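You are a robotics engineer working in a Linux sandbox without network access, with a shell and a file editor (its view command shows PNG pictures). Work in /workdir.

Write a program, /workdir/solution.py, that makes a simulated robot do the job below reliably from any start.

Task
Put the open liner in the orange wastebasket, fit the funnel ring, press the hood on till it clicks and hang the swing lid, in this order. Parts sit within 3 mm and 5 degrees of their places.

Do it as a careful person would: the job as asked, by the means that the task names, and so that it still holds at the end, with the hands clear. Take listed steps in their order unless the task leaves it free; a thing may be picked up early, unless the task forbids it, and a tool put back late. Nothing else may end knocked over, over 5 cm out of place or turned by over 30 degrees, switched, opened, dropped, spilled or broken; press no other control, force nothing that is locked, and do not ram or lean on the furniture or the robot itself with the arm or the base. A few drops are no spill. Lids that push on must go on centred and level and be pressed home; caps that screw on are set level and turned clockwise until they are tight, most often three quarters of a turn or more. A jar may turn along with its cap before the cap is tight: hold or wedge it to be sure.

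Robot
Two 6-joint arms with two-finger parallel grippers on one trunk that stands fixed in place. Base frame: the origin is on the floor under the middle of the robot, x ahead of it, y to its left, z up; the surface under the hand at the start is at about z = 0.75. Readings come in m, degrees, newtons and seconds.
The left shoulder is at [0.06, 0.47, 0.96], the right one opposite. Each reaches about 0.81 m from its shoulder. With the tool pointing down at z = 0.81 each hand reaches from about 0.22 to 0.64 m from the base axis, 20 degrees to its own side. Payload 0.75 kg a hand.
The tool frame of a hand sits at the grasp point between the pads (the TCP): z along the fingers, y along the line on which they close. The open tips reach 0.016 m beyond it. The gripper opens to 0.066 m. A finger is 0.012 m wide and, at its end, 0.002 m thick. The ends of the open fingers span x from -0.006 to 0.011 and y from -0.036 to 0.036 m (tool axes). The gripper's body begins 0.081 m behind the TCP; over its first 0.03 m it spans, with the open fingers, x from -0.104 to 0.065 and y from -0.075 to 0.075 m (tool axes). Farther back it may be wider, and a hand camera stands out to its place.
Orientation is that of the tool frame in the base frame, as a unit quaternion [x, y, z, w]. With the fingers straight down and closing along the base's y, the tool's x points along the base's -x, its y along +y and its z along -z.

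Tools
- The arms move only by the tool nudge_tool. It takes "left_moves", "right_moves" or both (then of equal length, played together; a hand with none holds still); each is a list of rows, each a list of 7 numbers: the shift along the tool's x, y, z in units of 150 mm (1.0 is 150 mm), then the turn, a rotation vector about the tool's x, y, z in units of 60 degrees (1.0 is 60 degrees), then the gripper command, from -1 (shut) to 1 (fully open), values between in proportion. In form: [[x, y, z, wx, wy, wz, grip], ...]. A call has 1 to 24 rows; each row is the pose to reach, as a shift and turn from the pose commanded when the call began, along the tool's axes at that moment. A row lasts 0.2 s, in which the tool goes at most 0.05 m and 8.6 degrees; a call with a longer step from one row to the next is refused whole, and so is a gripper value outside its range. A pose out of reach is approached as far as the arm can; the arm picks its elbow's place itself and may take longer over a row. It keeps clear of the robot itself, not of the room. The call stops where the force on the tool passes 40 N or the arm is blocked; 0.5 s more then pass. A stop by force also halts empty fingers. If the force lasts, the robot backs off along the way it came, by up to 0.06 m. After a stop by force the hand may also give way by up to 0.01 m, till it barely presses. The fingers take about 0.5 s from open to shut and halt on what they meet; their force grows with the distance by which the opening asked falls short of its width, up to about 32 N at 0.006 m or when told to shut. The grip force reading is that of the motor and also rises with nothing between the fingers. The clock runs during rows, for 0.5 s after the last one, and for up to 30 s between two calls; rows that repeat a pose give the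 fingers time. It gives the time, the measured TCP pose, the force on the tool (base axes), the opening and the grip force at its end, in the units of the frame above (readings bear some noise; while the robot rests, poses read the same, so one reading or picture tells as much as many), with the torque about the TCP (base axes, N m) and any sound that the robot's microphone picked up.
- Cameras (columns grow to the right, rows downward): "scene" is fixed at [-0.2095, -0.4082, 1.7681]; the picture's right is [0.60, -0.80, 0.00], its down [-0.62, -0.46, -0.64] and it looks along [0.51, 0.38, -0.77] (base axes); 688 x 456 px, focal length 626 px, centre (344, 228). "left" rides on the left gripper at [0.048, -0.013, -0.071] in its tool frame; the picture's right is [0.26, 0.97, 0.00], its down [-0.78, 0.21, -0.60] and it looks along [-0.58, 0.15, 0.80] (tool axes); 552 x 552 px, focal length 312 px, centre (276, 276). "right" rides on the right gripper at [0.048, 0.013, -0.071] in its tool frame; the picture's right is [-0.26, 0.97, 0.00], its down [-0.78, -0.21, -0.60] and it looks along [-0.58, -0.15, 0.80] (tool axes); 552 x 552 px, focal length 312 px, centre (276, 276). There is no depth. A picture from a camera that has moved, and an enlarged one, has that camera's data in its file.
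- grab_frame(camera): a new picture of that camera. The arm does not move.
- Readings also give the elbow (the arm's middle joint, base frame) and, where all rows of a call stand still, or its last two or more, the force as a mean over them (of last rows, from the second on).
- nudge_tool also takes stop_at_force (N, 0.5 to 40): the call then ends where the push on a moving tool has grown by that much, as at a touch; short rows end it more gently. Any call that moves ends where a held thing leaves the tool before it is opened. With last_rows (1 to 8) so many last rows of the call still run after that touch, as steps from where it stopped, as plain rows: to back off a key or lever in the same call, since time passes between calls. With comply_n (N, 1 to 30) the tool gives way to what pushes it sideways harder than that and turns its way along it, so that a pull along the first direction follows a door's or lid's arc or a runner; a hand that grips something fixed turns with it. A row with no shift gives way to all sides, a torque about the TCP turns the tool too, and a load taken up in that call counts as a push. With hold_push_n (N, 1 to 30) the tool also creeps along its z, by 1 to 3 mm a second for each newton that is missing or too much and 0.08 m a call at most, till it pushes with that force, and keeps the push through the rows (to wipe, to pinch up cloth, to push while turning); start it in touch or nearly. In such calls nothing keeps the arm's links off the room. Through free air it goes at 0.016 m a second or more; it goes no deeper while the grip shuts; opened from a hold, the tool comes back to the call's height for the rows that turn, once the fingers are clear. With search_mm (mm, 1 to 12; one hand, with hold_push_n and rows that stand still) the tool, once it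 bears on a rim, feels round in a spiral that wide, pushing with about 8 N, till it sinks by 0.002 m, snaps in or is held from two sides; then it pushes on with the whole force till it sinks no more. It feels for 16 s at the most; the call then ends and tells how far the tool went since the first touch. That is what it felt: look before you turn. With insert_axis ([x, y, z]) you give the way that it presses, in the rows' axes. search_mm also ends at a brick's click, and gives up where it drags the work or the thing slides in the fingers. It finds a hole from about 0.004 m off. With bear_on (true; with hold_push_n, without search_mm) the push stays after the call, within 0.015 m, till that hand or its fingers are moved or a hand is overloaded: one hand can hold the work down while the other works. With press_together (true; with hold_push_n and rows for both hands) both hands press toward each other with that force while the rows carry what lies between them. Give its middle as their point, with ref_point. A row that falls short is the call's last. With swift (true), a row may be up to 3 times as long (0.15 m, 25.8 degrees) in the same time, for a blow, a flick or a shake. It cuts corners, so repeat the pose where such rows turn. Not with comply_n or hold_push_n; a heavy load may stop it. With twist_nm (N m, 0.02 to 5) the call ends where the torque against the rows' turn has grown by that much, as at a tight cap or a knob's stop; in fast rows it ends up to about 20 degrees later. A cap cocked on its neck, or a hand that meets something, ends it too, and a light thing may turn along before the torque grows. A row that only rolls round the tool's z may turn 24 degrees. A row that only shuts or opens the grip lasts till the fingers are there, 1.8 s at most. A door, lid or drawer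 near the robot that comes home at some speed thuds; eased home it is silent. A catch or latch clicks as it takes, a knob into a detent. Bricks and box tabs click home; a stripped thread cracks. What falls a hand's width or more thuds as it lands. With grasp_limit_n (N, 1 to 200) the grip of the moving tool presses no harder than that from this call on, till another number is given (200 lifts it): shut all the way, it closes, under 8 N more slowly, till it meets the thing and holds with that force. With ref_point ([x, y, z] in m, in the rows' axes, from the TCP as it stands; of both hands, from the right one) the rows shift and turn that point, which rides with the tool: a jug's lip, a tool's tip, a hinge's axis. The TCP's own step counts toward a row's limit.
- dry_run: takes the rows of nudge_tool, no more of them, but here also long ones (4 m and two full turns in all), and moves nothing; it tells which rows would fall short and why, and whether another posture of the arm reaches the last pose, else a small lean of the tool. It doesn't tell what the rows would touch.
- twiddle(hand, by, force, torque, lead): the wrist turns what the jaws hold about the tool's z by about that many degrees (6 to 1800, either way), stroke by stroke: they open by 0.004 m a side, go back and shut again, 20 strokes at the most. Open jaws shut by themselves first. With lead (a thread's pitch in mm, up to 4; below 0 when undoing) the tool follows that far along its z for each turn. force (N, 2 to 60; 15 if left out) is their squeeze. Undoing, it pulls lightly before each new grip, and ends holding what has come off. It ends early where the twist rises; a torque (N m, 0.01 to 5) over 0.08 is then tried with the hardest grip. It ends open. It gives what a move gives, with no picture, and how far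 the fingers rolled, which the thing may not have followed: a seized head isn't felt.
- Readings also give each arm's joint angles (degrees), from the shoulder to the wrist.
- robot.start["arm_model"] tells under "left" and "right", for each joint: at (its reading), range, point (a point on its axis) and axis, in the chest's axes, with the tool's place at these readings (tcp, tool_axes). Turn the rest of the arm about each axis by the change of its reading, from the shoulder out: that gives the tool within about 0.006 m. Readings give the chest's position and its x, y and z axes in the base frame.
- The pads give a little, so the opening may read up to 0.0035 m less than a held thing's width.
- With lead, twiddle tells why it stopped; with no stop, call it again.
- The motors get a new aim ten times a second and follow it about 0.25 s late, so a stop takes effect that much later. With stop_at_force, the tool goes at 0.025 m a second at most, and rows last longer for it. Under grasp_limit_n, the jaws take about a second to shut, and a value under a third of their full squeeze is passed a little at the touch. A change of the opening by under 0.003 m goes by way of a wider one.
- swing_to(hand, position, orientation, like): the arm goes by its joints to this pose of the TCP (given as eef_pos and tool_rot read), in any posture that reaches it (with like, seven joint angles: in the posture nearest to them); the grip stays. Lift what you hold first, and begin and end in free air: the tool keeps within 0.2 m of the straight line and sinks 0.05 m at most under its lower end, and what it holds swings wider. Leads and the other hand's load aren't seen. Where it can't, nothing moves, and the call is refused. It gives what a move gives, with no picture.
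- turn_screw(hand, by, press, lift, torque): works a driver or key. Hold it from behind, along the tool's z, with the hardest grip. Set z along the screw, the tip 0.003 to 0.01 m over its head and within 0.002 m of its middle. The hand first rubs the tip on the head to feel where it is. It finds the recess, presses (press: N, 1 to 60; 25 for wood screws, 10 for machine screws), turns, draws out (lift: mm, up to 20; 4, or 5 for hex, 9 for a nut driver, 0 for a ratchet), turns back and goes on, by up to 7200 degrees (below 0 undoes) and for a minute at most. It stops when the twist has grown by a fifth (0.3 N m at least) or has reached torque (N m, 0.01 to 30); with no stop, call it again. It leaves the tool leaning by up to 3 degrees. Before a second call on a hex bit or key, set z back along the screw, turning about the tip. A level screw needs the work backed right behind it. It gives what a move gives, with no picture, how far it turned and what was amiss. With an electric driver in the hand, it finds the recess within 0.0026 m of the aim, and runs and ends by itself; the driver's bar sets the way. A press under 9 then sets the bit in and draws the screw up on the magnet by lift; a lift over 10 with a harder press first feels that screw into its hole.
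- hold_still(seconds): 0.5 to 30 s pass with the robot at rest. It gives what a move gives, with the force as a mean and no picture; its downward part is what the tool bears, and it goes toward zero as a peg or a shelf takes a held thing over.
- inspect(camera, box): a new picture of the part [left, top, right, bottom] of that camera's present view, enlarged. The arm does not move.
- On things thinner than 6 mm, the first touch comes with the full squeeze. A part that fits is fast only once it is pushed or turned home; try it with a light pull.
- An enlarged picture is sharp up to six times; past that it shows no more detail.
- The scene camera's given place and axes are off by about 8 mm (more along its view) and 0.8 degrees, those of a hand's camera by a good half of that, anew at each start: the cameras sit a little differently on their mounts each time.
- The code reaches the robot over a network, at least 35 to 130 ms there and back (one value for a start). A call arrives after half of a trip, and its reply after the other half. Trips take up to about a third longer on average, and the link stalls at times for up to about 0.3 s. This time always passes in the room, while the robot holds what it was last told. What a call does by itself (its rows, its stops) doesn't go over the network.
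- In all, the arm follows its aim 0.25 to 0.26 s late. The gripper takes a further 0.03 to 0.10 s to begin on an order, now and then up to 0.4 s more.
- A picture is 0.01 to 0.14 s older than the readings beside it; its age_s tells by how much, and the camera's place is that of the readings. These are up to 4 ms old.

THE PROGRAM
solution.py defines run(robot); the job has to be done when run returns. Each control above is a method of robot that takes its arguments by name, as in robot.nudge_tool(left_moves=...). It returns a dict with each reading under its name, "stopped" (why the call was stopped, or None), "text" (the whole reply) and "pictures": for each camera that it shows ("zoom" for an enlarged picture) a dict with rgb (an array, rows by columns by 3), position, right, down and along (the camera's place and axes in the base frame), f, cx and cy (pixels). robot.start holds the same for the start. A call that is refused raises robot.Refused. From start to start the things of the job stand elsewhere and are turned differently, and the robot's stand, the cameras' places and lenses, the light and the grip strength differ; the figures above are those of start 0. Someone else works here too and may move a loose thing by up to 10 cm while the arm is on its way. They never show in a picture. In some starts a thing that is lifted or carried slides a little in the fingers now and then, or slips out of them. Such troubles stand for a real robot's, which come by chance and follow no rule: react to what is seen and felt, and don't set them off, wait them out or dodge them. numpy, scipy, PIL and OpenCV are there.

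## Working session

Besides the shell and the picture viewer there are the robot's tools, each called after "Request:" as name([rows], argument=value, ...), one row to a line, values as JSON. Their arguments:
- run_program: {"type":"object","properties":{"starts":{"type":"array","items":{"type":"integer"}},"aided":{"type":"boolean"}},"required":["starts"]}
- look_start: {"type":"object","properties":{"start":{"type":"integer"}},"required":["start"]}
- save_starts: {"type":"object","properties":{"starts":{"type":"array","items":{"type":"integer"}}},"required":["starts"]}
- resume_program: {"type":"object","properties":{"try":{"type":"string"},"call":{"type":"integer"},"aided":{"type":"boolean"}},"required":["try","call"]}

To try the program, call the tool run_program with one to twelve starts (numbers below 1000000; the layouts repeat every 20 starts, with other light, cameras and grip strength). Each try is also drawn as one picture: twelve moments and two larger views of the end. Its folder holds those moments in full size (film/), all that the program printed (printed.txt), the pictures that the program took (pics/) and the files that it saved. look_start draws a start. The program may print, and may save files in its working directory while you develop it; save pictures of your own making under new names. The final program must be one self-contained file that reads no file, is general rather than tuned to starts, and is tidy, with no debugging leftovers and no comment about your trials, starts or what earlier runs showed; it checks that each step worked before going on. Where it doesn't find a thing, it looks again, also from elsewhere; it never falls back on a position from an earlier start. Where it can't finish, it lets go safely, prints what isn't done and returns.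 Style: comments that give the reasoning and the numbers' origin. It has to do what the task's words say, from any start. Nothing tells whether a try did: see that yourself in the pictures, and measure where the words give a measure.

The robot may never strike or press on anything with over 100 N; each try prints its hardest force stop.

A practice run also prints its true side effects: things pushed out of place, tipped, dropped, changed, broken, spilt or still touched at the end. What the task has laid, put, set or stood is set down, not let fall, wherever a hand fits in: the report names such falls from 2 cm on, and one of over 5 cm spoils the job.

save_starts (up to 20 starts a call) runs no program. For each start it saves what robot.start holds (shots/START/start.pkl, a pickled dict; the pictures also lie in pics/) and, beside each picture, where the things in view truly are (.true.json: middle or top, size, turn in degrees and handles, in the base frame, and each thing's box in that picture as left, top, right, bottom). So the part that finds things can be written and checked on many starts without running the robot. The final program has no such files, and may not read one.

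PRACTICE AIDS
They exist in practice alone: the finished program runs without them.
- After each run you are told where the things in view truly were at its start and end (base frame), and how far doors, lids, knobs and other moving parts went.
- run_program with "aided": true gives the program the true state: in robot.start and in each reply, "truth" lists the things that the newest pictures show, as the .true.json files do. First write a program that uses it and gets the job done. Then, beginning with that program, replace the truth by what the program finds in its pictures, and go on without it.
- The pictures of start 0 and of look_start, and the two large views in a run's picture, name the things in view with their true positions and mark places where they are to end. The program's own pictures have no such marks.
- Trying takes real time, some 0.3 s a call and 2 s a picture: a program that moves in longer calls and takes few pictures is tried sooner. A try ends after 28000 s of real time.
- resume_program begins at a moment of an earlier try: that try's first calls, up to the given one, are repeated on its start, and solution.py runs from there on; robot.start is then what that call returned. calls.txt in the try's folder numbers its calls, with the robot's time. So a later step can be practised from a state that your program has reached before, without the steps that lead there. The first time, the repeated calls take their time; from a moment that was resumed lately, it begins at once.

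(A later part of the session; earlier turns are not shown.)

```bash
cd /workdir; cat src/e_plan.py
```

```text
# ---------------------------------------------------------------- how the parts go in

CORNERS = np.array(list(itertools.product((1, -1), repeat=2)))


def tipped(pivot, rise_x, rise_y):
    """A tilt about a low point (mm) that makes a part rise by these angles (degrees) along x and y."""
    return about(np.multiply(pivot, MM), np.array([rise_y, -rise_x, 0]) * DEG)


def way_in(shape, side, droop=0):
    """The poses, relative to its seat, through which a part goes in; it is lined up at the first.

    The arms are good to about 2 mm, the hood's and the lid's fits to 1.5 and 1.1 mm. So these
    go in tilted: the low end dips in with room to spare and slides up to its wall, which leaves
    the whole play for the high end. Should it slide too far, the light basket gives way.
    `side` has the signs (x, y) of the low end; `droop` is the angle by which the ring hangs.
    """
    x, y = side
    if shape is LINER:
        # Leaning away from the outer finger, it leaves that 8 mm more room at the basket's rim.
        low = tipped((58 * x, 44.3 * y, 0), -3 * x, -3 * y)
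        steps = [((0, 0, height), low) for height in (160, 6)]
    elif shape is RING:
        # The far edge is set on the rim; the near one follows till the finger under it nears the rim.
        low, last = (tipped((75 * x, 62.5 * y, 22.5), -x * angle, -y * angle) for angle in (droop, 6.5 if y else 5.5))
        steps = [((x, y, 9), low), ((x / 2, y / 2, -1), low), ((x / 2, y / 2, -1), last)]
    elif shape is HOOD:
        # The skirt is 15.5 mm deep, and the tilt lifts the next corners by 10.5 mm.
        low = tipped((76.5 * x, 64 * y, 0), -4 * x, -4.8 * y)
        steps = [((10 * x, 10 * y, 22), low), ((-2 * x, -2 * y, 6), low), ((-2 * x, -2 * y, 5), np.eye(4))]
    else:
        # The lid's ends meet the gables from 15 mm over the seat on; the tilt lifts one end by 12 mm.
        low = tipped((58.2 * x, 0, 22), -6 * x, 0)
        steps = [((-8 * x, 0, 21), low), ((1.8 * x, 0, 5), low), ((1.2 * x, 0, 1), np.eye(4))]
    return [shift(*np.multiply(step, MM)) @ tilt for step, tilt in steps]


# ---------------------------------------------------------------- choosing grips and views

# Heights of the parts' feet in the finished basket: its floor is 4 mm thick, the ring's 2.5 mm
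# flange lies on the 150 mm rim, the hood's plate on the flange, and the pins in the notches.
SEAT = {LINER: 4 * MM, RING: 127.5 * MM, HOOD: 137 * MM, LID: 156.8 * MM}
# Heights of the feet on the way: 3 cm over what is to be crossed; the ring droops by up to 5 cm.
TRAVEL = {LINER: 0.935, RING: 0.975, HOOD: 0.94, LID: 0.965}
LOOK_BACK = shift(z=-0.11)  # from here the hand's camera shows the whole part that it is about to grip

# Points that the gripper passes on its way from there.
SWEPT = np.concatenate([np.r_[HULL, UNDERSIDE] + LOOK_BACK[:3, 3] * share for share in np.linspace(0, 1, 5)])

# A pinch: where the fingers' end goes (mm, part frame), the heading along which they close, their
# slant from the vertical, the thickness between them (mm), and a cost for being less firm.
Pinch = collections.namedtuple("Pinch", "point closing slant thickness cost")
# A plan: `grip` is the tool in the part's frame, `turn` the part's turn from source to goal, or
# None if it cannot stay upright on the way.
Plan = collections.namedtuple("Plan", "hand shape pinch grip source goal turn cost")
# What is on the desk: the other things (shape and pose), the spots that parts have left free, and
# the middle (x, y) and the front (x) of the row in which they all stood.
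Desk = collections.namedtuple("Desk", "things spots middle front")


def seated(shape, basket):
    """The part's pose in the finished basket."""
    return basket @ shift(z=SEAT[shape])


def pinches(shape, lean):
    """The ways to pinch a part. The hand may lean along the pinched wall, since the pads stay flat."""
    if shape is LINER:
        # Pinched in the middle of a wall, the liner bends and hangs 20 degrees askew; next to a corner
        # it hangs nearly straight. A hand that leans over the corner has to stay farther from it.
        for side in (1, -1):
            gap = 14 + 22 * max(0, np.tan(side * lean))
            cost = (gap - 14) / 3 + abs(lean) / (6 * DEG)  # a leaning finger also meets the basket's rim sooner
            yield Pinch((side * (60.8 - gap), 46.8, 121), 90, 0, 1.5, cost)
            yield Pinch((60.1, -side * (47.5 - gap), 121), 0, 0, 1.5, cost + 1)
    elif shape is RING:
        # The slope leaves upright fingers only 3 mm of the flange. Slanted ones get deep enough
        # for the outer one to prop up the funnel, once the ring has drooped by 12 to 30 degrees.
        # The more it droops, the sooner it slides off that finger.
        for (slant, depth), along in itertools.product(((40, 16), (35, 13.5), (30, 11)), (0, -20, 20)):
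            inward, z = depth * np.sin(slant * DEG), 23.75 - depth * np.cos(slant * DEG)
            cost = (40 - slant) ** 2 / 11 + abs(along) / 8
            yield Pinch((along, 58.1 - inward, z), 90, slant, 7, cost)
            yield Pinch((70.6 - inward, along, z), 0, slant, 7, cost + 0.5)
    elif shape is HOOD:
        yield Pinch((61.7, 0, 30), 0, 0, 4.9, 0)  # a gable
    else:
        yield Pinch((0, 0, 32.5), 90, 0, 5.4, 0)  # the tab, across
        yield Pinch((0, 0, 33), 0, 0, 43.2, 2)  # and along


def grips(shape):
    """Pinches, their tool poses in the part's frame and their leans."""
    for lean, half, flip in itertools.product(np.arange(-56, 57, 8) * DEG, (0, np.pi), (0, np.pi)):
        for pinch in pinches(shape, lean):
            wall = spin(z=half) @ shift(*np.multiply(pinch.point, MM)) @ spin(z=(pinch.closing - 90) * DEG)
            fingers = wall @ spin(x=-pinch.slant * DEG) @ spin(y=lean) @ spin(z=flip) @ DOWN
            yield pinch, fingers @ inverse(TIP), abs(lean)


def clearance(points, shape, frame):
    """Least distance of points from the box round a part."""
    local = apply(inverse(frame), points) - (0, 0, shape.size[2] / 2)
    return np.linalg.norm(np.maximum(np.abs(local) - shape.size * (1, 1, 0.5), 0), axis=1).min()


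def raised(frame, height):
    """The pose with its origin at this height."""
    return shift(z=height - frame[2, 3]) @ frame


def carry_path(plan):
    """Poses of a part on its way from over its source to over its goal."""
    start, end = (raised(frame, TRAVEL[plan.shape]) for frame in (plan.source, plan.goal))
    if plan.turn is None:  # the joints take the shortest way, and the part is lifted by as much as it dips
        ends = [plan.hand.angles_for(frame @ plan.grip) + plan.hand.error for frame in (start, end)]
        frames = [plan.hand.linkage.tool(angles) @ inverse(plan.grip) for angles in np.linspace(*ends, 13)]
        return [shift(z=start[2, 3] - apply(frame, plan.shape.points)[:, 2].min()) @ frame for frame in frames]
    # It turns late, away from the clutter.
    turn = plan.turn + (heading(end) - heading(start) - plan.turn + np.pi) % (2 * np.pi) - np.pi
    return [shift(*(end - start)[:3, 3] * share) @ about(start[:3, 3], (0, 0, turn * share ** 1.5)) @ start
            for share in np.linspace(0, 1, 13)]


def solve_path(hand, tools):
    """Joint angles along tool poses, or None if the arm cannot follow them without a jump."""
    path = []
    for tool in tools:
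        path.append(hand.linkage.solve(tool))
        if path[-1] is None or np.abs(path[-1] - path[-2:][0]).max() > 60 * DEG:
            return None


def within_reach(hand, tool):
    """Whether the elbow stays bent enough to leave some reach for lining a part up."""
    angles = hand.linkage.solve(tool)
    return angles is not None and angles[2] > hand.linkage.crank + hand.reserve


def over_rim(tool, opening):
    """How high the fingers' backs pass over the basket's rim; the tool pose is in the basket's frame."""
    backs = [(np.linspace(*FINGER_EDGES[0], 30) + (0, opening / 2, 0)) * (x, y, 1) for x in (-0.5, 1) for y in (-1, 1)]
    backs = apply(tool, np.concatenate(backs))
    return backs[(np.abs(backs[:, :2]) > (71.8 * MM, 59.3 * MM)).any(1), 2].min(initial=1) - BASKET.size[2]


def hanging(shape, grip):
    """Points of a held part that jut out beyond where it stands: the liner's foot swings out under the fingers."""
    outward = grip[:3, 1] * np.sign(grip[:3, 1] @ grip[:3, 3])
    return shape.points[::12] + 0.035 * outward if shape is LINER else np.zeros((0, 3))


def crowding(frame, pinch, grip, obstacles, load):
    """Cost of gripping or releasing a part at frame, for the nearness of hand and load to the table and other parts."""
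    tool = frame @ grip
    hull = apply(tool, HULL)
    tips = apply(tool @ TIP, [(0, side * (pinch.thickness / 2 + 20) * MM, 0) for side in (-1, 1)])
    around = np.r_[tips, apply(tool, SWEPT), apply(frame, load)]
    room = min([hull[:, 2].min() - TABLE] + [
        clearance(around, *other) for other in obstacles if clearance(frame[None, :3, 3], *other) > 0.02])
    return max(0, 0.03 - room) / 0.007 if room > 8 * MM else np.inf


def trespass(tools, middle):
    """Cost of these tool poses for how deep the hand gets into the zones where the desk's clutter is.

    They are counted from the middle of the row of parts, with 3 cm to spare: a leaflet leans at the
    desk's left end, a tall divider stands at the right end, and cups stand behind.
    """
    x, y, z = (np.concatenate([apply(tool, HULL) for tool in tools]) - (*middle, TABLE)).T
    zones = ((x - 0.37 * z, y - 0.34, 0.24 - z), (x - 0.13, -y - 0.45, 0.35 - z), (x - 0.2, 0.14 - z))
    return (max(np.min(zone, 0).max(initial=0) for zone in zones) / 0.012) ** 2


def awkwardness(hand, tool, lean, path):
    """Cost of a leaning hand, of an arm that is nearly stretched, and of a camera that does not look down."""
    stretch, grazing = max(0, 55 * DEG - path[:, 2].min()), max(0, (tool @ hand.mount)[2, 2] + 0.65)
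    return (lean / (22 * DEG)) ** 2 + stretch / (8 * DEG) + 12 * grazing


def plan_transfer(hands, shape, source, target, desk):
    """Chooses hand, grip and turn for taking a part from source to target; None if there is no way."""
    options, height = [], TRAVEL[shape]
    # The hood's way in starts well aside, toward any corner; each that is out of reach costs.
    sways = [way_in(HOOD, side)[0] for side in CORNERS if shape is HOOD]
    for hand, (pinch, grip, lean) in itertools.product(hands, grips(shape)):
        pick = source @ grip
        ends = solve_path(hand, [pick @ LOOK_BACK, pick, raised(source, height) @ grip])
        for half in (0, np.pi) * (ends is not None):
            goal = target @ spin(z=half)
            tools = [raised(goal, height) @ grip, goal @ grip]
            over = solve_path(hand, tools)
            if over is None or not all(within_reach(hand, tool) for tool in tools):
                continue
            cost = (pinch.cost * hand.caution + awkwardness(hand, pick, lean, np.r_[ends, over])
                    + 3 * sum(not within_reach(hand, goal @ sway @ grip) for sway in sways)
                    + crowding(source, pinch, grip, desk.things, np.zeros((0, 3)))
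                    + crowding(goal, pinch, grip, desk.things, hanging(shape, grip)))
            turn = (heading(goal) - heading(source) + np.pi) % (2 * np.pi) - np.pi
            for way in (turn, turn - np.copysign(2 * np.pi, turn), None) if cost < np.inf else ():
                detour = 5 if way is None else abs(way) / (150 * DEG)
                options.append(Plan(hand, shape, pinch, grip, source, goal, way, cost + detour))
    best = None
    for plan in sorted(options, key=lambda plan: plan.cost):
        if best and best.cost < plan.cost:
            break
        hand, look = plan.hand, source @ plan.grip @ LOOK_BACK
        tools = [frame @ plan.grip for frame in (source, *carry_path(plan), plan.goal)]
        approach = [look, *map(hand.linkage.tool, hand.drawn_back(look))]
        cost = plan.cost + hand.caution * trespass(approach + tools, desk.middle)
        if (not best or cost < best.cost) and solve_path(hand, tools) is not None:
            best = plan._replace(cost=cost)
    return best


def plan_route(hands, shape, source, seat, desk):
    """The direct transfer to the seat or, if that is much more awkward, one by way of a free spot.

    Returns the transfers, none if there is no way.
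    """
    direct = plan_transfer(hands, shape, source, seat, desk)
    best = (direct.cost, [direct]) if direct else (np.inf, [])
    regrip = 8  # what a second grip costs
    for (x, y), yaw, aside in itertools.product(desk.spots, np.arange(0, 180, 20) * DEG, (0, -0.04, 0.025, 0.05)):
        halt = shift(x, y + aside * np.sign(y - seat[1, 3]), TABLE) @ spin(z=yaw)
        halt[0, 3] += min(0, desk.front - apply(halt, shape.points)[:, 0].min())  # as near to the robot as is safe
        if best[0] < regrip + 3 or min(clearance(apply(halt, shape.points), *other) for other in desk.things) < 0.02:
            continue
        second = plan_transfer(hands, shape, halt, seat, desk)
        first = second and second.cost + regrip < best[0] and plan_transfer(hands, shape, source, halt, desk)
        if first and first.cost + second.cost + regrip < best[0]:
            best = (first.cost + second.cost + regrip, [first, second])
    return best[1]


def arm_points(hand, angles):
    """Points on the gripper's hull and along the forearm."""
    frames = hand.linkage.frames(angles)
    return np.concatenate([apply(frames[5], HULL), apply(frames[5], [(0, -0.036, 0.016), (0, 0.036, 0.016)]),
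                           np.linspace(frames[2][:3, 3], frames[4][:3, 3], 6)])


def plan_view(hand, bodies, target, elevations, busy, screens, other_eye, start=None):
    """The tool pose from which the hand's camera shows most of the bodies' contours, or None.

    The hand keeps clear of the busy points, also on its way from the joint angles start. Screens
    are triangles that hide things. A view at right angles to that from other_eye is preferred,
    since each camera judges depth poorly.
    """
    options = []
    for azimuth, elevation, distance, up in itertools.product(
            range(0, 360, 15), range(25, 66, 10), (0.28, 0.33, 0.39, 0.46), (1, -1)):
        eye = (shift(*target) @ spin(z=azimuth * DEG) @ spin(y=-elevation * DEG) @ shift(x=distance))[:3, 3]
        tool = hand.looking(eye, target, (0, 0, up))
        angles = hand.linkage.solve(tool)
        if angles is None or abs(angles[3]) > 100 * DEG:
            continue
        way = [angles] if start is None else np.linspace(angles, start, 5)[:-1]
        points = np.concatenate([arm_points(hand, step) for step in way])
        room = np.linalg.norm(points[:, None] - busy, axis=2).min()
        # Behind the basket stand tall things; in front of it nothing is higher than 0.97 m.
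        if points[:, 2].min() < 0.99 or points[points[:, 2] < 1.1, 0].max(initial=0) > target[0] + 0.03 or room < 0.07:
            continue
        square = np.linalg.norm(np.cross(unit(eye - target), unit(other_eye - target)))
        steep = max(0, elevations[0] - elevation, elevation - elevations[1])
        gain = (0.5 if start is None else 2) * square + 5 * min(room, 0.11)
        options.append((gain - 2.5 * distance - 0.1 * abs(angles[3]) - steep / 40, tool))

    def merit(option):
        tool = option[1]
        camera, shares = tool @ hand.mount, []
        hiding = np.concatenate([*screens, apply(tool, gripper_surface(FULL_OPENING))])
        for body in bodies:
            index, contour = body.shape.visible((inverse(body.pose) @ camera)[:3, 3])
            rim = apply(body.pose, body.shape.points[index[contour]][::4])
            seen = apply(inverse(camera), rim)
            others = [apply(other.pose, other.shape.triangles) for other in bodies if other is not body]
            inside = (np.abs(seen[:, :2]) < 0.8 * seen[:, 2:]).all(1)
            shares.append((inside & ~behind(np.concatenate([hiding, *others]), camera[:3, 3], rim)).mean())
        return option[0] + np.average(np.log(np.add(shares, 0.05)), weights=(2, 1))

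    return max(sorted(options, key=lambda option: -option[0])[:25], key=merit, default=(0, None))[1]


def plan_overhead(hands, basket):
    """The hand and tool pose with which a camera looks into the basket most steeply."""
    target = apply(basket, (0, 0, 0.14))
    for elevation, distance, hand, up in itertools.product(range(85, 40, -5), (0.28, 0.22), hands, (1, -1)):
        homeward = np.arctan2(*(hand.linkage.base[:3, 3] - target)[1::-1])
        eye = (shift(*target) @ spin(z=homeward) @ spin(y=-elevation * DEG) @ shift(x=distance))[:3, 3]
        tool = hand.looking(eye, target, (0, 0, up))
        if hand.linkage.solve(tool) is not None:
            return hand, tool
    raise Trouble("no camera can look into the basket")


def on_rim(basket, quarter):
    """The frame in the middle of the rim's outside at one of the basket's four walls, with y outward."""
    return basket @ spin(z=quarter * np.pi / 2) @ shift(0, BASKET.size[1 - quarter % 2], BASKET.size[2] - 1.5 * MM)


def plan_nudge(hands, shape, basket, quarter, along):
    """The hand, tool pose and opening with which a push ends, that far along a wall; or None.

    For the ring the outer pad lies on the rim, and the other finger is in the hole. For the liner
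    the inner finger's end is 15.5 mm in from the rim's outside: 1.5 mm beyond the centred liner's
    wall, which gives by that much before the liner slides.
    """
    options, wall = [], on_rim(basket, quarter)
    shallower = (0,) if shape is RING else (0, 6 * MM, 12 * MM)
    for hand, lean, step, flip, less in itertools.product(
            hands, np.arange(-48, 49, 8) * DEG, range(-2, 3), (0, np.pi), shallower):
        if shape is RING:
            opening, place, way = FULL_OPENING, along, ((0.02, 0.05), (0.02, 0), (-0.005, 0))
            middle = spin(x=-8 * step * DEG) @ shift(place, -opening / 2, -11 * MM)
        else:
            # Pushed higher up, the liner rocks and does not slide. The finger widens by 17 degrees
            # to either side, and has to stay clear of the next walls.
            opening, depth, way = 36 * MM, (42 * MM, 30 * MM)[quarter % 2] - less, ((0, 0.08), (0, 0))
            room = LINER.size[quarter % 2] - 12 * MM
            place = np.clip(along, -room - depth * np.tan(lean - 17 * DEG), room - depth * np.tan(lean + 17 * DEG))
            middle = shift(place, -15.5 * MM, -depth - 14 * MM) @ spin(x=(7 - 7 * step) * DEG) @ shift(y=opening / 2)
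        tool = wall @ middle @ spin(y=lean) @ spin(z=flip) @ DOWN @ inverse(TIP)
        if clearance(apply(tool, UNDERSIDE), BASKET, basket) < 11 * MM:
            continue
        path = solve_path(hand, [shift(*out * wall[:3, 1]) @ shift(z=up) @ tool for out, up in way])
        if path is not None:
            jut = max(0, apply(tool, HULL)[:, 0].max() - wall[0, 3] - 0.06)
            cost = (awkwardness(hand, tool, lean, path) + 2 * step ** 2 + 2 * (step > 0)
                    + (abs(place - along) + 3 * less) / 0.008 + jut / 0.02)
            options.append((cost, hand, tool, opening))
    return min(options, key=lambda option: option[0])[1:] if options else None


def plan_press(hands, hood):
    """Tool poses that set both hands' shut fingers on opposite points of the hood's plate, or None.

    The hood clicks only if it goes down level, and its middle is open, so it takes two hands.
    Each keeps 25 mm to its own side of an upright plane through the hood's middle.
    """
    planes = np.array([(np.sin(angle), np.cos(angle), 0) for angle in np.arange(-60, 61, 15) * DEG])
    options = []
    for x, y in itertools.product((0, -30, 30, -55, 55), (-57, 57)):
        choices = []
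        for hand in hands:
            point = apply(hood, np.array([x * hand.side, y * hand.side, 18]) * MM)
            homeward = np.arctan2(*(hand.linkage.base[:3, 3] - point)[1::-1])
            costs, tools = [np.full(len(planes), np.inf)], [None]
            for lean, veer, roll in itertools.product(range(8, 57, 12), (-35, 0, 35), range(0, 360, 30)):
                tool = (shift(*point) @ spin(z=homeward + veer * DEG) @ spin(y=lean * DEG)
                        @ spin(z=roll * DEG) @ DOWN @ inverse(TIP))
                hull = apply(tool, HULL)
                room = (hand.side * (hull - hood[:3, 3]) @ planes.T).min(0)
                # The fingers must not lean over the opening, where the gables are.
                if room.max() < 0.025 or tool[:3, 2] @ hood[:3, 1] * np.sign(y * hand.side) > 0.15:
                    continue
                angles = hand.linkage.solve(tool)
                if angles is not None and hand.linkage.solve(shift(z=0.03) @ tool) is not None:
                    stretch = max(0, 55 * DEG - angles[2]) / (8 * DEG)
                    jut = max(0, hull[:, 0].max() - hood[0, 3] - 0.08) / 0.02
                    costs.append(np.where(room < 0.025, np.inf, (lean / 25) ** 2 + stretch + jut + abs(x) / 60))
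                    tools.append(tool)
            choices.append([(cost.min(), tools[cost.argmin()]) for cost in np.transpose(costs)])
        options += [(left[0] + right[0], [left[1], right[1]]) for left, right in zip(*choices)]
    cost, tools = min(options, key=lambda option: option[0])
    return tools if cost < np.inf else None
```

```bash
cd /workdir; sed -n 1,310p src/f_job.py
```

```text
# ---------------------------------------------------------------- the job

ORDER = (LINER, RING, HOOD, LID)
# How far a seated part may seem off, along (mm) and about (degrees) x, y and z. The liner has play,
# and gets the task's 3 mm less the measuring's error. The ring has to lie flat on the rim, and the
# hood's skirt centres it. Hood and lid are either home, or one end is up by 8 mm or more.
SEATED = {LINER: (1.5, 1.5, 4, 3, 3, 2.3), RING: (2.4, 2.4, 8, 1.6, 1.6, 2),
          HOOD: (5, 5, 8, 3, 2.5, 4), LID: (5, 5, 5, 6, 2.5, 3)}
# The demand sideways eases with each push, since what then still seems off is the measuring's error.
EASING = (1, 1, 1.15, 1.3, 1.5, 4)
PROUD = {RING: 7 * MM, HOOD: 6 * MM, LID: 5 * MM}  # a held part that stays higher has caught on an edge
TRIES = 8
CLOSELY = (2 * MM,) * 3 + (0.7 * DEG,) * 3
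LYING = (8 * MM, 8 * MM, 3 * MM, 1 * DEG, 1 * DEG, 4 * DEG)
ROUGHLY = (5 * MM,) * 3 + (3 * DEG,) * 3
RETURNED = (1 * MM,) * 3 + (0.2 * DEG,) * 3  # a camera that has come back to a post
ON_TOOL = (0.3 * MM,) * 3 + (0.1 * DEG,) * 3  # a camera in the frame of its own hand
UNTOUCHED = (0.5 * MM, 0.5 * MM, 0.2 * MM, 0.1 * DEG, 0.1 * DEG, 0.2 * DEG)
NUDGED = (3 * MM, 3 * MM, 0.3 * MM, 0.3 * DEG, 0.3 * DEG, 1.5 * DEG)
NEAR_SEARCH = (11, 7, 5, 3, 2.5)


class Job:
    def __init__(self, robot):
        self.rig = Rig(robot)
        self.stack = BASKET  # the basket with all that is fitted to it, as one shape
        self.fitted = {}  # shape -> pose in the basket's frame
        self.loose = None  # that pose of the present part, once it has been let go on the basket
        self.plan = None  # of the part that is in a hand
        self.in_hand = None  # that part's pose in the tool frame
        self.skew = None  # how far that hand's camera was last found off its reckoned pose
        self.trail = []  # joint angles by which it was carried
        self.pushed = []  # the walls at which it has been pushed since it was let go
        self.short = np.zeros(4)  # by how much the pushes at each wall have fallen short
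        self.observer = None  # the hand that watches the basket
        self.posts = []  # its tool pose at each post, the present one first, and its readings' correction
        self.basket = None  # the basket's pose as it sees it

    # ------------------------------------------------------------ finding

    def survey(self):
        """Looks for the basket and all parts, from enough places to calibrate both arms as well."""
        rig = self.rig
        for hand, shapes in ((rig.left, [BASKET, LINER, LID]), (rig.right, [BASKET, RING, HOOD])):
            rig.search(hand, shapes, looks=3)
        # Only a thing that both hands have seen ties their errors together, so each takes a close look at the basket.
        for hand in rig.hands * (BASKET.name in rig.spot_of):
            with contextlib.suppress(Trouble):
                hand.visit(plan_overhead([hand], rig.place(BASKET))[1])
                rig.relocate(hand, BASKET, rig.picture(hand))
            hand.park()
        rig.leeway = (3 * CALIBRATED[0], 3 * CALIBRATED[5])

    def find(self, shape):
        """Searches the whole table with one hand, then the other; tells whether the shape is there."""
        rig = self.rig
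        side = rig.place(shape)[1, 3] if shape.name in rig.spot_of else 0
        return any(not rig.search(hand, [shape]) for hand in sorted(rig.hands, key=lambda hand: -hand.side * side))

    def whole(self, shape):
        """The basket with all that is on it."""
        if self.loose is None:
            return self.stack
        both = self.stack.joined(shape, self.loose)
        both.slack = 1.3 * MM  # the part's pose is known no better
        return both

    def desk(self, shape):
        """What is around when this part is moved."""
        rig = self.rig
        places = {other: rig.place(other) for other in (self.stack, *ORDER) if other.name in rig.spot_of}
        return Desk([entry for entry in places.items() if entry[0] not in (shape, *self.fitted)],
                    [places[other][:2, 3] for other in (shape, *self.fitted) if other in places],
                    np.mean([frame[:2, 3] for frame in places.values()], 0),
                    min(apply(frame, other.points)[:, 0].min() for other, frame in places.items()))

    def choose_posts(self, plan):
        """Finds the free hand two posts from which its camera sees the part go in, since one view
        tells depth poorly."""
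        rig, hand, shape = self.rig, plan.hand, plan.shape
        observer, basket = rig.other(hand), rig.place(BASKET)
        hover = raised(plan.goal, TRAVEL[shape]) if shape is LINER else shift(z=0.02) @ plan.goal
        way = [plan.source, *carry_path(plan), plan.goal]
        tools = [frame @ plan.grip for frame in way] + [plan.source @ plan.grip @ LOOK_BACK]
        poses = [hand.linkage.angles(tool) for tool in tools] + hand.drawn_back(tools[-1])
        busy = np.concatenate([arm_points(hand, angles) for angles in poses]
                              + [apply(frame, shape.points[::20]) for frame in way])
        # The liner is tall and its slant shows best from the side; the rest is seen from above.
        height, elevations = (0.18, (25, 35)) if shape is LINER else (0.16, (35, 55))
        scene = ([Body(hover, FIXED, shape), Body(basket, FIXED, self.stack)], apply(basket, (0, 0, height)),
                 elevations, busy, [apply(hover @ plan.grip, gripper_surface(0.005))])
        first = plan_view(observer, *scene, (hover @ plan.grip @ hand.mount)[:3, 3])
        if first is None:
            raise Trouble("there is no place from which to watch the basket")
        second = plan_view(observer, *scene, (first @ observer.mount)[:3, 3], observer.linkage.angles(first))
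        hand.park()
        self.observer, self.basket, observer.opening = observer, basket, FULL_OPENING
        self.posts = [(view, None) for view in (first, second) if view is not None]

    def rounds(self):
        """Takes the observer to each post in turn, and yields the post once the arm is at rest."""
        for number, post in enumerate(self.posts):
            if number:
                self.observer.go(post[0])
            elif np.linalg.norm((post[0] - self.observer.tool())[:3, 3]) > 0.03:
                self.observer.visit(post[0])
            self.rig.rest()
            yield post
        self.posts.reverse()

    def fix_posts(self, shape):
        """Has the observer fix its own pose by the basket from each post, while nothing is in the way."""
        rig, observer, fixed = self.rig, self.observer, []
        for view, _ in self.rounds():
            picture = rig.picture(observer, apply(self.basket, (0, 0, 0.11)))
            seen = rig.relocate(observer, self.whole(shape), picture)
            fixed.insert(0, (view, inverse(seen) @ picture.camera.pose @ inverse(observer.as_read() @ observer.mount)))
            print("  post", (apply(inverse(self.basket), (view @ observer.mount)[:3, 3]) / MM).round())  #D
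        self.basket = rig.place(BASKET)
        self.posts = [(view, self.basket @ correction) for view, correction in fixed]

    # ------------------------------------------------------------ fetching

    def pick(self, plan):
        """Grips the part, looking again on the way down and just before the fingers close."""
        rig, hand, shape, source = self.rig, plan.hand, plan.shape, plan.source
        play = 16 if shape is RING else 24  # under the ring's flange there is little room for a finger
        hand.opening = min(FULL_OPENING, (plan.pinch.thickness + play) * MM)
        hand.visit(source @ plan.grip @ LOOK_BACK)
        if self.loose is None and shape is not LINER:  # too little of the liner shows to learn from
            source = same_way(rig.relocate(hand, shape, rig.picture(hand)), source)
        else:
            source = self.confirm(hand, shape, source)
        hand.glide(source @ plan.grip @ shift(z=-0.035))
        for attempt in range(3):
            found = self.confirm(hand, shape, source)
            if attempt and np.linalg.norm(offset(found @ plan.grip, hand.tool())[:3]) < 2 * MM + shape.slack:
                break
            source = found
            if not attempt:  # the last of the arm's lag is taken out before the fingers reach the part
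                hand.land(source @ plan.grip @ shift(z=-0.022))
            hand.land(source @ plan.grip)
        print("  landed", fmt(offset(found @ plan.grip, hand.tool())))  #D
        self.plan, self.in_hand, self.skew, self.trail = plan._replace(source=found), inverse(plan.grip), np.eye(4), []
        hand.grip(0)
        print("  width", hand.width(), rig.reading[hand.name + "_grasp_force"])  #D
        self.check_grip()
        if self.loose is None:
            hand.glide(shift(z=0.04) @ hand.tool(), 0.25)
        else:
            hand.follow(shift(z=0.024) @ hand.tool(), 0.2)
        hand.glide(raised(found, TRAVEL[shape]) @ plan.grip)
        self.check_grip()

    def confirm(self, hand, shape, frame):
        """Checks in a new picture that a part still lies near frame; returns the pose refined."""
        picture, fits = self.rig.picture(hand), []
        picture.camera.doubt = np.array(ON_TOOL)
        body, within = (shape, np.eye(4)) if self.loose is None else (self.whole(shape), self.loose)
        for doubt, reaches in ((CLOSELY, NEAR_SEARCH), (LYING, WIDE_SEARCH)):
            part = Body(frame @ inverse(within), doubt, body)
            fit([picture], [part], reaches)
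            fits.append((*picture.support(part), part.pose @ within))
            print("  confirm %.2f/%d" % fits[-1][:2], fmt(offset(frame, fits[-1][2])))  #D
            if fits[-1][0] > 0.8:
                break
        support, count, found = max(fits, key=lambda entry: entry[0])
        if support > 0.6 and count > 25:
            return found
        # Too little may show to tell, and a glossy wall of the liner can look as grey as the table.
        if count > 25 and not (shape is LINER and fits[0][0] > 0.45):
            raise Trouble(f"the {shape.name} is not where it was")
        return frame

    def holding(self):
        """Whether the pinch holds; the pads give, so the opening reads a little under the thickness."""
        thickness = self.plan.pinch.thickness * MM
        return max(0.5 * MM, thickness - 4.3 * MM) < self.plan.hand.width() < thickness + 4 * MM

    def check_grip(self):
        if not self.holding():
            self.plan.hand.caution += 1
            raise Trouble(f"the {self.plan.shape.name} is not firmly in the fingers")

    def carry(self):
        """Takes the held part to over its goal."""
        plan = self.plan
        self.trail = [plan.hand.angles_for(frame @ plan.grip) for frame in carry_path(plan)]
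        plan.hand.move(self.trail, 0.6)
        self.check_grip()

    def set_down(self, frame):
        """Lowers the held part and lets it go."""
        plan = self.plan
        plan.hand.glide(shift(z=0.02) @ frame @ plan.grip, 0.3)
        plan.hand.follow(frame @ plan.grip)
        self.release()

    def release(self):
        """Opens the fingers by no more than there is room for, and takes the hand away."""
        shape, hand = self.plan.shape, self.plan.hand
        tool, width, self.plan = hand.tool(), hand.width(), None
        if shape is RING:
            # Drawn out, the slanted fingers would hook the funnel and drag it along. So they open
            # step by step, while the hand rises by a little more than the lower one sinks.
            for step in range(1, 7):
                hand.grip(width + step * 7 * MM)
                hand.follow(shift(z=step * (3.5 * abs(tool[2, 1]) + 1) * MM) @ tool)
            way = np.array([0, 0, 1])
        else:
            hand.grip(width + (2.5 if shape is LINER and self.loose is not None else 12) * MM)
            # They leave as straight up as their pads allow, since moving along the wall would drag the part.
            way = unit((0, 0, 1) - tool[:3, 1] * tool[2, 1])
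        hand.follow(shift(*0.024 * way) @ hand.tool())
        hand.glide(shift(*0.015 * way) @ hand.tool(), 0.2)
        hand.opening = min(hand.opening + 0.01, FULL_OPENING)
        hand.park()

    def put_back(self):
        """After a mishap: a part that is still held goes back whence it came, and both hands get clear."""
        plan = self.plan
        if plan and plan.hand.width() > 0.4 * MM:
            hand = plan.hand
            if self.trail:
                hand.glide(raised(hand.tool(), hand.linkage.tool(self.trail[-1] + hand.error)[2, 3]), 0.25)
                nearest = np.abs(self.trail - hand.read()).max(1).argmin()
                hand.move(self.trail[nearest::-1], 0.6)
            self.set_down(plan.source)
            if plan.source[2, 3] < TABLE + 2 * MM:
                self.loose = None
        elif plan:
            plan.hand.grip(0.02)
            self.plan = None
        with contextlib.suppress(Trouble):  # the right hand may be in its way
            self.rig.left.retreat()
        self.rig.right.retreat()
        self.rig.left.retreat()

    # ------------------------------------------------------------ fitting

    def measure(self, shape, starts, basket_doubt, doubt=ROUGHLY):
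        """Fits a part, from the best of several first guesses, and the basket to new pictures.

        The observer has seen the basket uncovered from its posts, so its views are the reference.
        """
        rig, observer, pictures = self.rig, self.observer, []
        middle = apply(starts[0], (0, 0, shape.size[2] / 2)) * 0.6 + apply(self.basket, (0, 0, 0.1)) * 0.4
        for _, correction in self.rounds():
            pictures.append(rig.picture(observer, middle, 0.125 + 0.4 * max(0, middle[2] - 0.9)))
            if correction is not None:
                pictures[-1].camera = Body(correction @ observer.as_read() @ observer.mount, RETURNED)
        watching = list(pictures)
        if self.plan and shape is not LINER:  # the liner fills the view of the hand that holds it
            pictures.append(rig.picture(self.plan.hand))
            pictures[-1].camera.pose = pictures[-1].camera.pose @ self.skew
        cameras, fits = [picture.camera.pose for picture in pictures], []
        for start in starts:
            for picture, camera in zip(pictures, cameras):
                picture.camera.pose = camera
            bodies = part, stack = Body(start, doubt, shape), Body(self.basket, basket_doubt, self.stack)
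            fit(pictures, bodies)
            fits.append((agreement(watching, part, bodies), agreement(watching, stack, bodies),
                         part.pose, stack.pose, pictures[-1].camera.pose))
            notes = (notes if len(fits) > 1 else []) + [(sum(fits[-1][:2]), len(fits), " ".join("%.2f/%d" % p.support(b, bodies) for p in pictures for b in bodies), "cam", fmt(offset(cameras[-1], pictures[-1].camera.pose)), "basket", fmt(offset(self.basket, stack.pose)))]  #D
            if any(share > (0.76 if len(fits) < 3 else 0.66) and below > 0.55 for share, below, *_ in fits):
                break
        *shares, frame, basket, camera = max(fits, key=lambda entry: entry[0] + entry[1])
        print("  fit %d of" % len(fits), *max(notes)[1:]); keep(self, shape, pictures, cameras, starts, basket_doubt, frame, basket)  #D
        tint = max(colour_share(picture, Body(frame, FIXED, shape), [Body(basket, FIXED, self.stack)])
                   for picture in watching)
        print("  tint %.2f" % tint)  #D
        if shares[0] < 0.5 or shares[1] < 0.38 or tint < 0.27:
            raise Trouble(f"the {shape.name} and the basket do not show as they should")
        if len(pictures) > len(watching):
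            self.skew = self.skew @ inverse(cameras[-1]) @ camera
        self.basket = basket
        return frame

    def measure_held(self, basket_doubt):
        """As measure, for the part in the hand, which may have swung or slid about the pinch."""
        self.check_grip()
        plan, tool = self.plan, self.plan.hand.tool()
        pinch, frame = apply(tool @ TIP, (0, 0, -8 * MM)), tool @ self.in_hand
        # It droops about the pinched wall, by giving way, and swings about the closing line, by slipping.
        axis = unit(np.cross((0, 0, 1), tool[:3, 1])) * np.sign(tool[:3, 1] @ (frame[:3, 3] - pinch))
        starts = [about(pinch, axis * droop * DEG) @ frame for droop in (0, 7, -7, 14, 21)]
        starts += [shift(z=-6 * MM) @ start for start in starts[:2]]
        starts += [about(pinch, tool[:3, 1] * swing * DEG) @ frame for swing in (-10, 10, -20, 20)]
        held = self.measure(plan.shape, starts, basket_doubt)
        self.in_hand = inverse(plan.hand.tool()) @ held
        print("  in hand", fmt(offset(inverse(plan.grip), self.in_hand)), "at", fmt(offset(same_way(seated(plan.shape, self.basket), held), held)), plan.hand.width()); tru(self.rig.reading, plan.shape)  #D
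        return held

    def tools_in(self):
        """The held part's poses on its way in, and the tool poses that bring it there."""
        plan, shape, tool = self.plan, self.plan.shape, self.plan.hand.tool()
        held = tool @ self.in_hand
        seat = same_way(seated(shape, self.basket), held)
        across = np.array([plan.pinch.closing == 0, plan.pinch.closing == 90])
        side = np.where((plan.grip @ TIP)[:2, 3] > 0, -1, 1)  # the end away from the fingers
        if shape is HOOD:
            # Its low corner pushes the ring back where that juts out over the rim, reach allowing.
            jut = (inverse(seat) @ self.basket @ self.fitted[RING])[:2, 3]
            side = max(CORNERS, key=lambda corner: (
                within_reach(plan.hand, plan.goal @ way_in(HOOD, corner)[0] @ plan.grip),
                corner @ (jut + 0.7 * MM * side)))
        if shape is LINER:  # let go, it settles about 2 mm toward the pinched corner
            seat = seat @ shift(*2 * MM * side * ~across)
```

```bash
cd /workdir; sed -n 311,620p src/f_job.py
```

```text
        droop = max(7, np.arcsin(-held[2, :2] @ (side * across)) / DEG)
        frames = [seat @ step for step in way_in(shape, side * across if shape in (LINER, RING) else side, droop)]
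        tools = [frame @ inverse(self.in_hand) for frame in frames]
        if shape is RING:
            # Its grip is a hinge, so the hand need not turn as the near edge comes down.
            hinge = np.r_[-side * across * (RING.size[:2] - 4.4 * MM), RING.size[2]]
            tools[2] = shift(*apply(frames[2], hinge) - apply(frames[1], hinge)) @ tools[1]
        if shape is LINER:
            # It is let go a little short of the floor, since a foot that touches slides away as it rights
            # itself; and, by 15 mm at most, before the outer finger's back meets the rim.
            lift = shift(z=np.clip(5 * MM - over_rim(inverse(self.basket) @ tools[1], 4.5 * MM), 0, 9 * MM))
            frames[1], tools[1] = lift @ frames[1], lift @ tools[1]
        return frames, tools

    def line_up(self, basket_doubt):
        """Measures and corrects the held part till it is at the start of its way in; returns the tool poses."""
        hand = self.plan.hand
        for attempt in range(5):
            held = self.measure_held(basket_doubt if attempt == 0 else UNTOUCHED)
            frames, tools = self.tools_in()
            miss = offset(frames[0], held)
            print("  miss", fmt(miss))  #D
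            # The demand eases from try to try, since the joints' friction sets a limit.
            if np.abs(miss / np.repeat([2.5 * MM, 1.5 * DEG], 3)).max() < 1 + attempt / 4:
                return tools
            hand.land(tools[0])
        raise Trouble(f"the {self.plan.shape.name} cannot be lined up")

    def proud(self):
        """Measures by how much the held part's highest point stands above the end of its way in."""
        shape, held = self.plan.shape, self.measure_held(NUDGED)
        miss = inverse(self.tools_in()[0][2]) @ held
        print("  went in", fmt(offset(np.eye(4), miss)), "highest %.1f" % ((apply(miss, shape.points) - shape.points)[:, 2].max() / MM), self.rig.reading[self.plan.hand.name + "_contact_force"])  #D
        return (apply(miss, shape.points) - shape.points)[:, 2].max()

    def insert(self):
        """Puts the held part in its seat; backs out and tries again if it has caught on an edge."""
        plan, hand, shape = self.plan, self.plan.hand, self.plan.shape
        if shape is RING:  # a first guess of its droop, which ends when the funnel lies on the outer finger
            outward = unit((plan.grip @ TIP)[:3, 3] * (plan.pinch.closing == 0, plan.pinch.closing == 90, 0))
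            droop = np.cross(outward, (0, 0, 1)) * (54 - plan.pinch.slant) * DEG
            self.in_hand = self.in_hand @ about(apply(plan.grip @ TIP, (0, 0, -0.013)), droop)
        for attempt in range(3):
            tools = self.line_up(NUDGED if attempt else UNTOUCHED)
            if shape is LINER:  # it has 9 mm to spare at the rim
                hand.land(tools[1], 0.25)
                self.check_grip()
                return
            hand.follow(tools[1])
            hand.follow(tools[2])
            grip = self.in_hand
            if shape is RING:
                self.in_hand = inverse(hand.tool()) @ self.tools_in()[0][2]
            proud = self.proud()
            if shape is LID and PROUD[LID] <= proud < 10 * MM:  # a pin rests on the slope beside its notch
                hand.follow(self.tools_in()[1][2])
                proud = self.proud()
            if proud < PROUD[shape]:
                return
            hand.follow(shift(z=0.01) @ tools[0], 0.2)
            self.in_hand = grip
        raise Trouble(f"the {shape.name} does not go in")

    def inspect(self, shape):
        """Measures how the part sits on the basket."""
        seat = seated(shape, self.basket)
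        self.rig.rest(1)
        starts = [seat] + [seat @ shift(z=4 * MM) @ about((0, 0, shape.size[2] / 2), (x * 6 * DEG, y * 6 * DEG, 0))
                           for x, y in ((1, 0), (-1, 0), (0, 1), (0, -1))]
        if shape is LINER:
            observer, view = plan_overhead([self.observer, self.rig.other(self.observer)], self.basket)
            self.rig.other(observer).park()
            self.observer, self.posts, observer.opening = observer, [(view, None)], FULL_OPENING
            frame = self.measure(LINER_FLOOR, [seat], NUDGED, NUDGED)
        else:
            frame = self.measure(shape, starts, NUDGED)
        self.loose = inverse(self.basket) @ same_way(frame, self.basket)
        self.rig.new_spot(BASKET, self.basket)
        print("  sits", fmt(offset(seated(shape, np.eye(4)), self.loose)))  #D
        self.rig.rest(); tru(self.rig.reading, shape)  #D

    def sits(self, shape):
        """Whether the part is in its seat."""
        if self.loose is None:
            return False
        middle = shift(z=shape.size[2] / 2)
        miss = offset(seated(shape, np.eye(4)) @ middle, self.loose @ middle) / np.repeat([MM, DEG], 3)
        miss[[0, 1, 5]] /= EASING[len(self.pushed)]
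        return (np.abs(miss) < SEATED[shape]).all()

    def next_push(self, shape):
        """The wall at which to push, by how much, and how far from the wall's middle.

        The ring is pushed inward where its flange juts out, the liner outward where it stands off.
        A push that has not helped is not repeated while another wall calls for one.
        """
        options = []
        for quarter in range(4):
            wall, (length, width) = spin(z=quarter * np.pi / 2), np.roll(shape.size[:2], quarter)
            edge = inverse(wall) @ self.loose @ wall
            _, ends, heights = apply(edge, [(side * 0.6 * length, width, shape.size[2]) for side in (1, -1)]).T
            # An edge that is up is perched on the rim. A turned part is pushed where it is off more.
            perched = max(0, heights.min() - apply(edge, (0, 0, shape.size[2]))[2])
            ends = (ends - width) * (1 if shape is RING else -1) + perched / 2
            along = 0.6 * length * (ends[0] - ends[1]) / np.abs(ends).sum()
            rank = (ends.max() < 1.8 * MM, self.pushed.count(quarter), -ends.max())
            options.append((rank, quarter, ends.max(), along))
        return min(options)[1:]

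    def can_nudge(self, shape):
        """Whether the part is the liner or the ring and lies off the middle, but by no more than a push can mend."""
        if shape not in (LINER, RING) or self.loose is None or len(self.pushed) + 1 == len(EASING):
            return False
        miss = offset(seated(shape, np.eye(4)), self.loose)
        return not self.sits(shape) and np.hypot(*miss[:2]) < 0.025 and np.linalg.norm(miss[3:]) < 12 * DEG

    def centre(self, shape):
        """Pushes the liner or the ring to the middle, and measures again."""
        rig = self.rig
        quarter, distance, along = self.next_push(shape)
        self.pushed.append(quarter)
        choice = plan_nudge(rig.hands, shape, self.basket, quarter, along)
        if choice is None:
            return
        hand, tool, opening = choice
        print("== nudge", hand.name, quarter, "%.1f" % (distance / MM), fmt(offset(on_rim(self.basket, quarter), tool @ TIP @ DOWN)), rig.reading["time_s"])  #D
        rig.other(hand).park()
        outward, frame = on_rim(self.basket, quarter)[:3, 1], self.basket @ self.loose
        aside = shift(*outward * (distance + 7 * MM if shape is RING else 0))
        hand.opening = min(opening + 26 * MM, FULL_OPENING)
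        hand.visit(shift(z=0.05 if shape is RING else 0.08) @ aside @ tool)
        tool = self.confirm(hand, shape, frame) @ inverse(frame) @ tool
        if shape is RING:
            # The rim stops the pad and so serves as a gauge: the pad is sent 2.5 mm too far, for the
            # arm's errors, and the light basket gives way. It wipes down at the end, which levels a
            # ring whose far corner has dropped behind the rim.
            home = shift(*outward * -2.5 * MM) @ tool
            hand.land(shift(z=6 * MM) @ aside @ tool)
            hand.follow(shift(z=6 * MM) @ home)
            hand.follow(home)
            rig.rest(); tru(rig.reading, shape)  #D
            hand.follow(shift(*outward * 5 * MM) @ tool)
        else:
            # The fingers straddle liner and rim, and close in small steps so as not to flick it.
            tool = shift(*outward * self.short[quarter]) @ tool
            hand.land(tool, 0.3)
            for play in (16, 12, 8, 4, 0):
                hand.grip(opening + play * MM)
            rig.rest(); print("  gauge", hand.width(), rig.reading[hand.name + "_grasp_force"]); tru(rig.reading, shape)  #D
            hand.grip(opening + 26 * MM)
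            hand.follow(shift(z=0.045) @ tool, 0.3)
        hand.glide(shift(z=0.035) @ hand.tool(), 0.3)
        hand.park()
        self.inspect(shape)
        self.short[quarter] -= np.clip(0.8 * (spin(z=-quarter * np.pi / 2) @ self.loose)[1, 3], -3 * MM, 3 * MM)

    def press(self):
        """Presses the hood down with both hands, harder step by step, till it is heard to click."""
        rig = self.rig
        frame = rig.place(BASKET) @ self.loose
        tools = plan_press(rig.hands, seated(HOOD, rig.place(BASKET)))
        if tools is None:
            raise Trouble("the hands cannot both reach the hood")
        print("  press", *(fmt(offset(seated(HOOD, rig.place(BASKET)), tool @ TIP @ DOWN)) for tool in tools))  #D
        for hand in rig.hands:
            hand.park()
        for number, hand in enumerate(rig.hands):
            hand.opening = 0
            hand.visit(shift(z=0.028) @ tools[number])
            with contextlib.suppress(Trouble):  # the other hand may hide too much
                tools[number] = shift(*(self.confirm(hand, HOOD, frame) - frame)[:2, 3]) @ tools[number]
            hand.land(shift(z=0.01) @ tools[number])
        goals = {hand: hand.angles_for(tool) + hand.bias for hand, tool in zip(rig.hands, tools)}
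        rig.snapped = False
        # A command that is off by a multiple of the sag makes the soft joints push straight down,
        # and as hard with either hand.
        for push in np.arange(0, 4, 0.25):
            rig.send({hand: np.linspace(hand.aim, goal + push * hand.sag(goal), 4)[1:] for hand, goal in goals.items()})
            print("  push", push, *(rig.reading[h.name + "_contact_force"] for h in rig.hands), *(((h.tool() - t)[:3, 3] / MM).round(1) for h, t in zip(rig.hands, tools))); tru(rig.reading, HOOD)  #D
            if rig.snapped:
                break
        rig.send({hand: np.linspace(hand.aim, hand.angles_for(shift(z=0.028) @ tool), 8)[1:]
                  for hand, tool in zip(rig.hands, tools)})
        for hand in rig.hands:
            hand.park()
        if not rig.snapped:
            raise Trouble("the hood does not click")

    # ------------------------------------------------------------ the whole

    def choose(self, shape):
        """The plan that brings the part to its seat, after moving it to within the other hand's reach if need be."""
        rig, basket = self.rig, self.rig.place(BASKET)
        seat = seated(shape, basket)
        if self.loose is not None:
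            route = [plan_transfer(rig.hands, shape, basket @ self.loose, seat, self.desk(shape))]
        else:
            route = plan_route(rig.hands, shape, rig.place(shape), seat, self.desk(shape))
        print("==", shape.name, [desc(plan) for plan in route], rig.reading["time_s"])  #D
        if len(route) > 1:
            rig.other(route[0].hand).park()
            self.pick(route[0])
            self.carry()
            self.set_down(route[0].goal)
            rig.new_spot(shape, route[0].goal)
            if not self.find(shape):
                raise Trouble(f"the {shape.name} is not where it was put")
            route = [plan_transfer(rig.hands, shape, rig.place(shape), seat, self.desk(shape))]
        if not route or route[0] is None:
            for hand in rig.hands:
                hand.reserve -= 7 * DEG
            raise Trouble(f"neither hand can take the {shape.name} to its seat")
        return route[0]

    def mount(self, shape):
        """Takes the part from the table, or from where it sits askew, and puts it in its seat."""
        plan = self.choose(shape)
        self.choose_posts(plan)
        self.fix_posts(shape)
        self.pick(plan)
        self.carry()
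        self.loose = seated(shape, np.eye(4))
        self.insert()
        self.release()
        self.pushed, self.short = [], np.zeros(4)
        self.inspect(shape)

    def on_table(self, shape):
        """Looks for the part on the table, and for the basket."""
        self.loose = None
        return self.find(shape) and self.find(self.stack)

    def on_basket(self, shape):
        """Looks for the basket, and for the part on it."""
        rig, self.loose = self.rig, seated(shape, np.eye(4))
        if not self.find(self.whole(shape)) and not self.find(self.stack) and BASKET.name not in rig.spot_of:
            return False
        seat = seated(shape, rig.place(BASKET))
        plan = plan_transfer(rig.hands, shape, seat, seat, self.desk(shape))
        if plan is None:
            raise Trouble("the basket is out of reach")
        self.choose_posts(plan)
        try:
            self.inspect(shape)
        except Trouble:
            return False
        return True

    def take_stock(self, shape):
        """Finds the basket and the part anew, looking for it first where it most likely is."""
        self.put_back()
        places = (self.on_table, self.on_basket)[::1 if self.loose is None else -1]
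        if not any(look(shape) for look in places):
            raise Trouble(f"the {shape.name} or the basket is not to be seen")

    def add_to_stack(self, shape):
        """Takes a seated part as done. It lies level; hood and lid also settle into the middle, more
        exactly than the pictures can tell."""
        place = seated(shape, np.eye(4))
        if shape in (LINER, RING):
            place = place @ shift(*self.loose[:2, 3]) @ spin(z=heading(self.loose))
        if shape is LINER and np.hypot(*place[:2, 3]) > 3 * MM:
            print(f"The liner stays {np.hypot(*place[:2, 3]) / MM:.0f} mm off the middle.")
        self.fitted[shape], self.loose, self.pushed = place, None, []
        self.stack = self.stack.joined(shape, place, shape is not LINER)

    def complete(self, shape):
        """Fits one part; after a mishap it takes stock and tries again."""
        unsure = shape.name not in self.rig.spot_of or BASKET.name not in self.rig.spot_of
        for _ in range(TRIES):
            try:
                if unsure:
                    self.take_stock(shape)
                unsure = False
                if not self.sits(shape) and not self.can_nudge(shape):
                    self.mount(shape)
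                while self.can_nudge(shape):
                    self.centre(shape)
                if self.sits(shape):
                    if shape is HOOD:
                        self.press()
                    self.add_to_stack(shape)
                    return
                print(f"The {shape.name} sits askew; once more.")
            except Trouble as trouble:
                print(f"Trouble: {trouble}.")
                unsure = True
        raise Trouble(f"the {shape.name} is not in place after {TRIES} tries")


def run(robot):
    job = Job(robot)
    try:
        job.survey()
        for shape in ORDER:
            job.complete(shape)
    except Trouble as trouble:
        print(f"Giving up: {trouble}.")
    try:
        job.put_back()
    except Trouble as trouble:
        print(f"The hands are not parked: {trouble}.")
    missing = [shape.name for shape in ORDER if shape not in job.fitted]
    print("Not done: " + ", ".join(missing) if missing else "Done.")
```

```bash
cd /workdir; ls runs | tail -16; cat runs/041_start165/printed.txt | cut -c1-200 | sed -n 1,200p | grep -nE "==|Trouble|resync|Done" ; cat dev/t_tr.py; sed -n 118,150p runs/041_start165/calls.txt | cut -c1-260
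```

```text
040_start161
040_start162
040_start183
040_start203
041_start164
041_start165
041_start166
041_start168
041_start169
041_start170
041_start171
041_start172
041_start173
041_start175
041_start177
041_start223
1:Trouble: a move ended early (stopped in row 17 (right hand): the arm was blocked (forearm on something outside); the commanded pose is now the measured one).
2:Trouble: a move ended early (stopped in row 8 (right hand): the force on the tool passed its limit at 40 N (the readings are from after the stop); the commanded pose is now the measured one).
3:Trouble: a move ended early (stopped in row 7 (right hand): the arm was blocked (hand on something outside); the commanded pose is now the measured one).
4:Trouble: a move ended early (stopped in row 8 (right hand): the arm was blocked (hand on something outside); the commanded pose is now the measured one).
5:Trouble: a move ended early (stopped in row 6 (right hand): the arm was blocked (hand on something outside); the commanded pose is now the measured one).
6:Trouble: a move ended early (stopped in row 6 (right hand): the arm was blocked (hand on something outside); the commanded pose is now the measured one).
7:Done.
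from lib import *
# t_tr.py RUN FROM TO name... : truth and hands over calls
log=pickle.load(open(glob.glob(f'/workdir/runs/{sys.argv[1]}*/log.pkl')[0],'rb'))
for i in range(int(sys.argv[2]),int(sys.argv[3])):
    n,kw,r=log[i]; T={t['name']:t for t in r.get('truth') or []}
    s='%d %s %s'%(i,n[:6],'/'.join(k[0]+str(len(v)) if k.endswith('moves') else str(v) for k,v in kw.items() if k!='box'))
    for h in HANDS:
        if h+'_moves' in kw: s+=' %s F%s w%.0f'%((np.array(r[h+'_eef_pos'])*1000).round(0),np.round(r[h+'_contact_force']),r[h+'_gripper_width']*1000)
    for a in sys.argv[4:]:
        for k,t in T.items():
            if a in k and 'leaflet' not in k and not(a=='basket' and 'hood' in k): s+=' | %s %s y%s t%s'%(a,(np.array(t['centre'])*1000).round(0),t.get('yaw'),t.get('tilt'))
    print(s)
118 312.7 s nudge_tool
119 317.3 s nudge_tool
120 318.4 s hold_still
121 318.5 s inspect
122 322.0 s nudge_tool
123 323.1 s hold_still
124 323.1 s inspect
125 329.1 s nudge_tool
126 329.9 s nudge_tool
127 334.1 s nudge_tool
128 337.9 s nudge_tool
129 340.1 s nudge_tool
130 342.4 s nudge_tool
131 344.5 s nudge_tool
132 346.9 s nudge_tool
133 349.4 s nudge_tool
134 351.6 s nudge_tool
135 355.0 s nudge_tool
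136 356.4 s nudge_tool
137 356.5 s grab_frame
138 359.6 s nudge_tool
139 360.8 s nudge_tool
140 360.9 s grab_frame
141 365.0 s nudge_tool
142 365.0 s grab_frame
143 369.6 s nudge_tool
144 393.8 s nudge_tool
145 398.0 s nudge_tool
146 398.1 s grab_frame
147 400.7 s nudge_tool
148 400.8 s grab_frame
149 403.5 s nudge_tool
150 405.5 s nudge_tool
```

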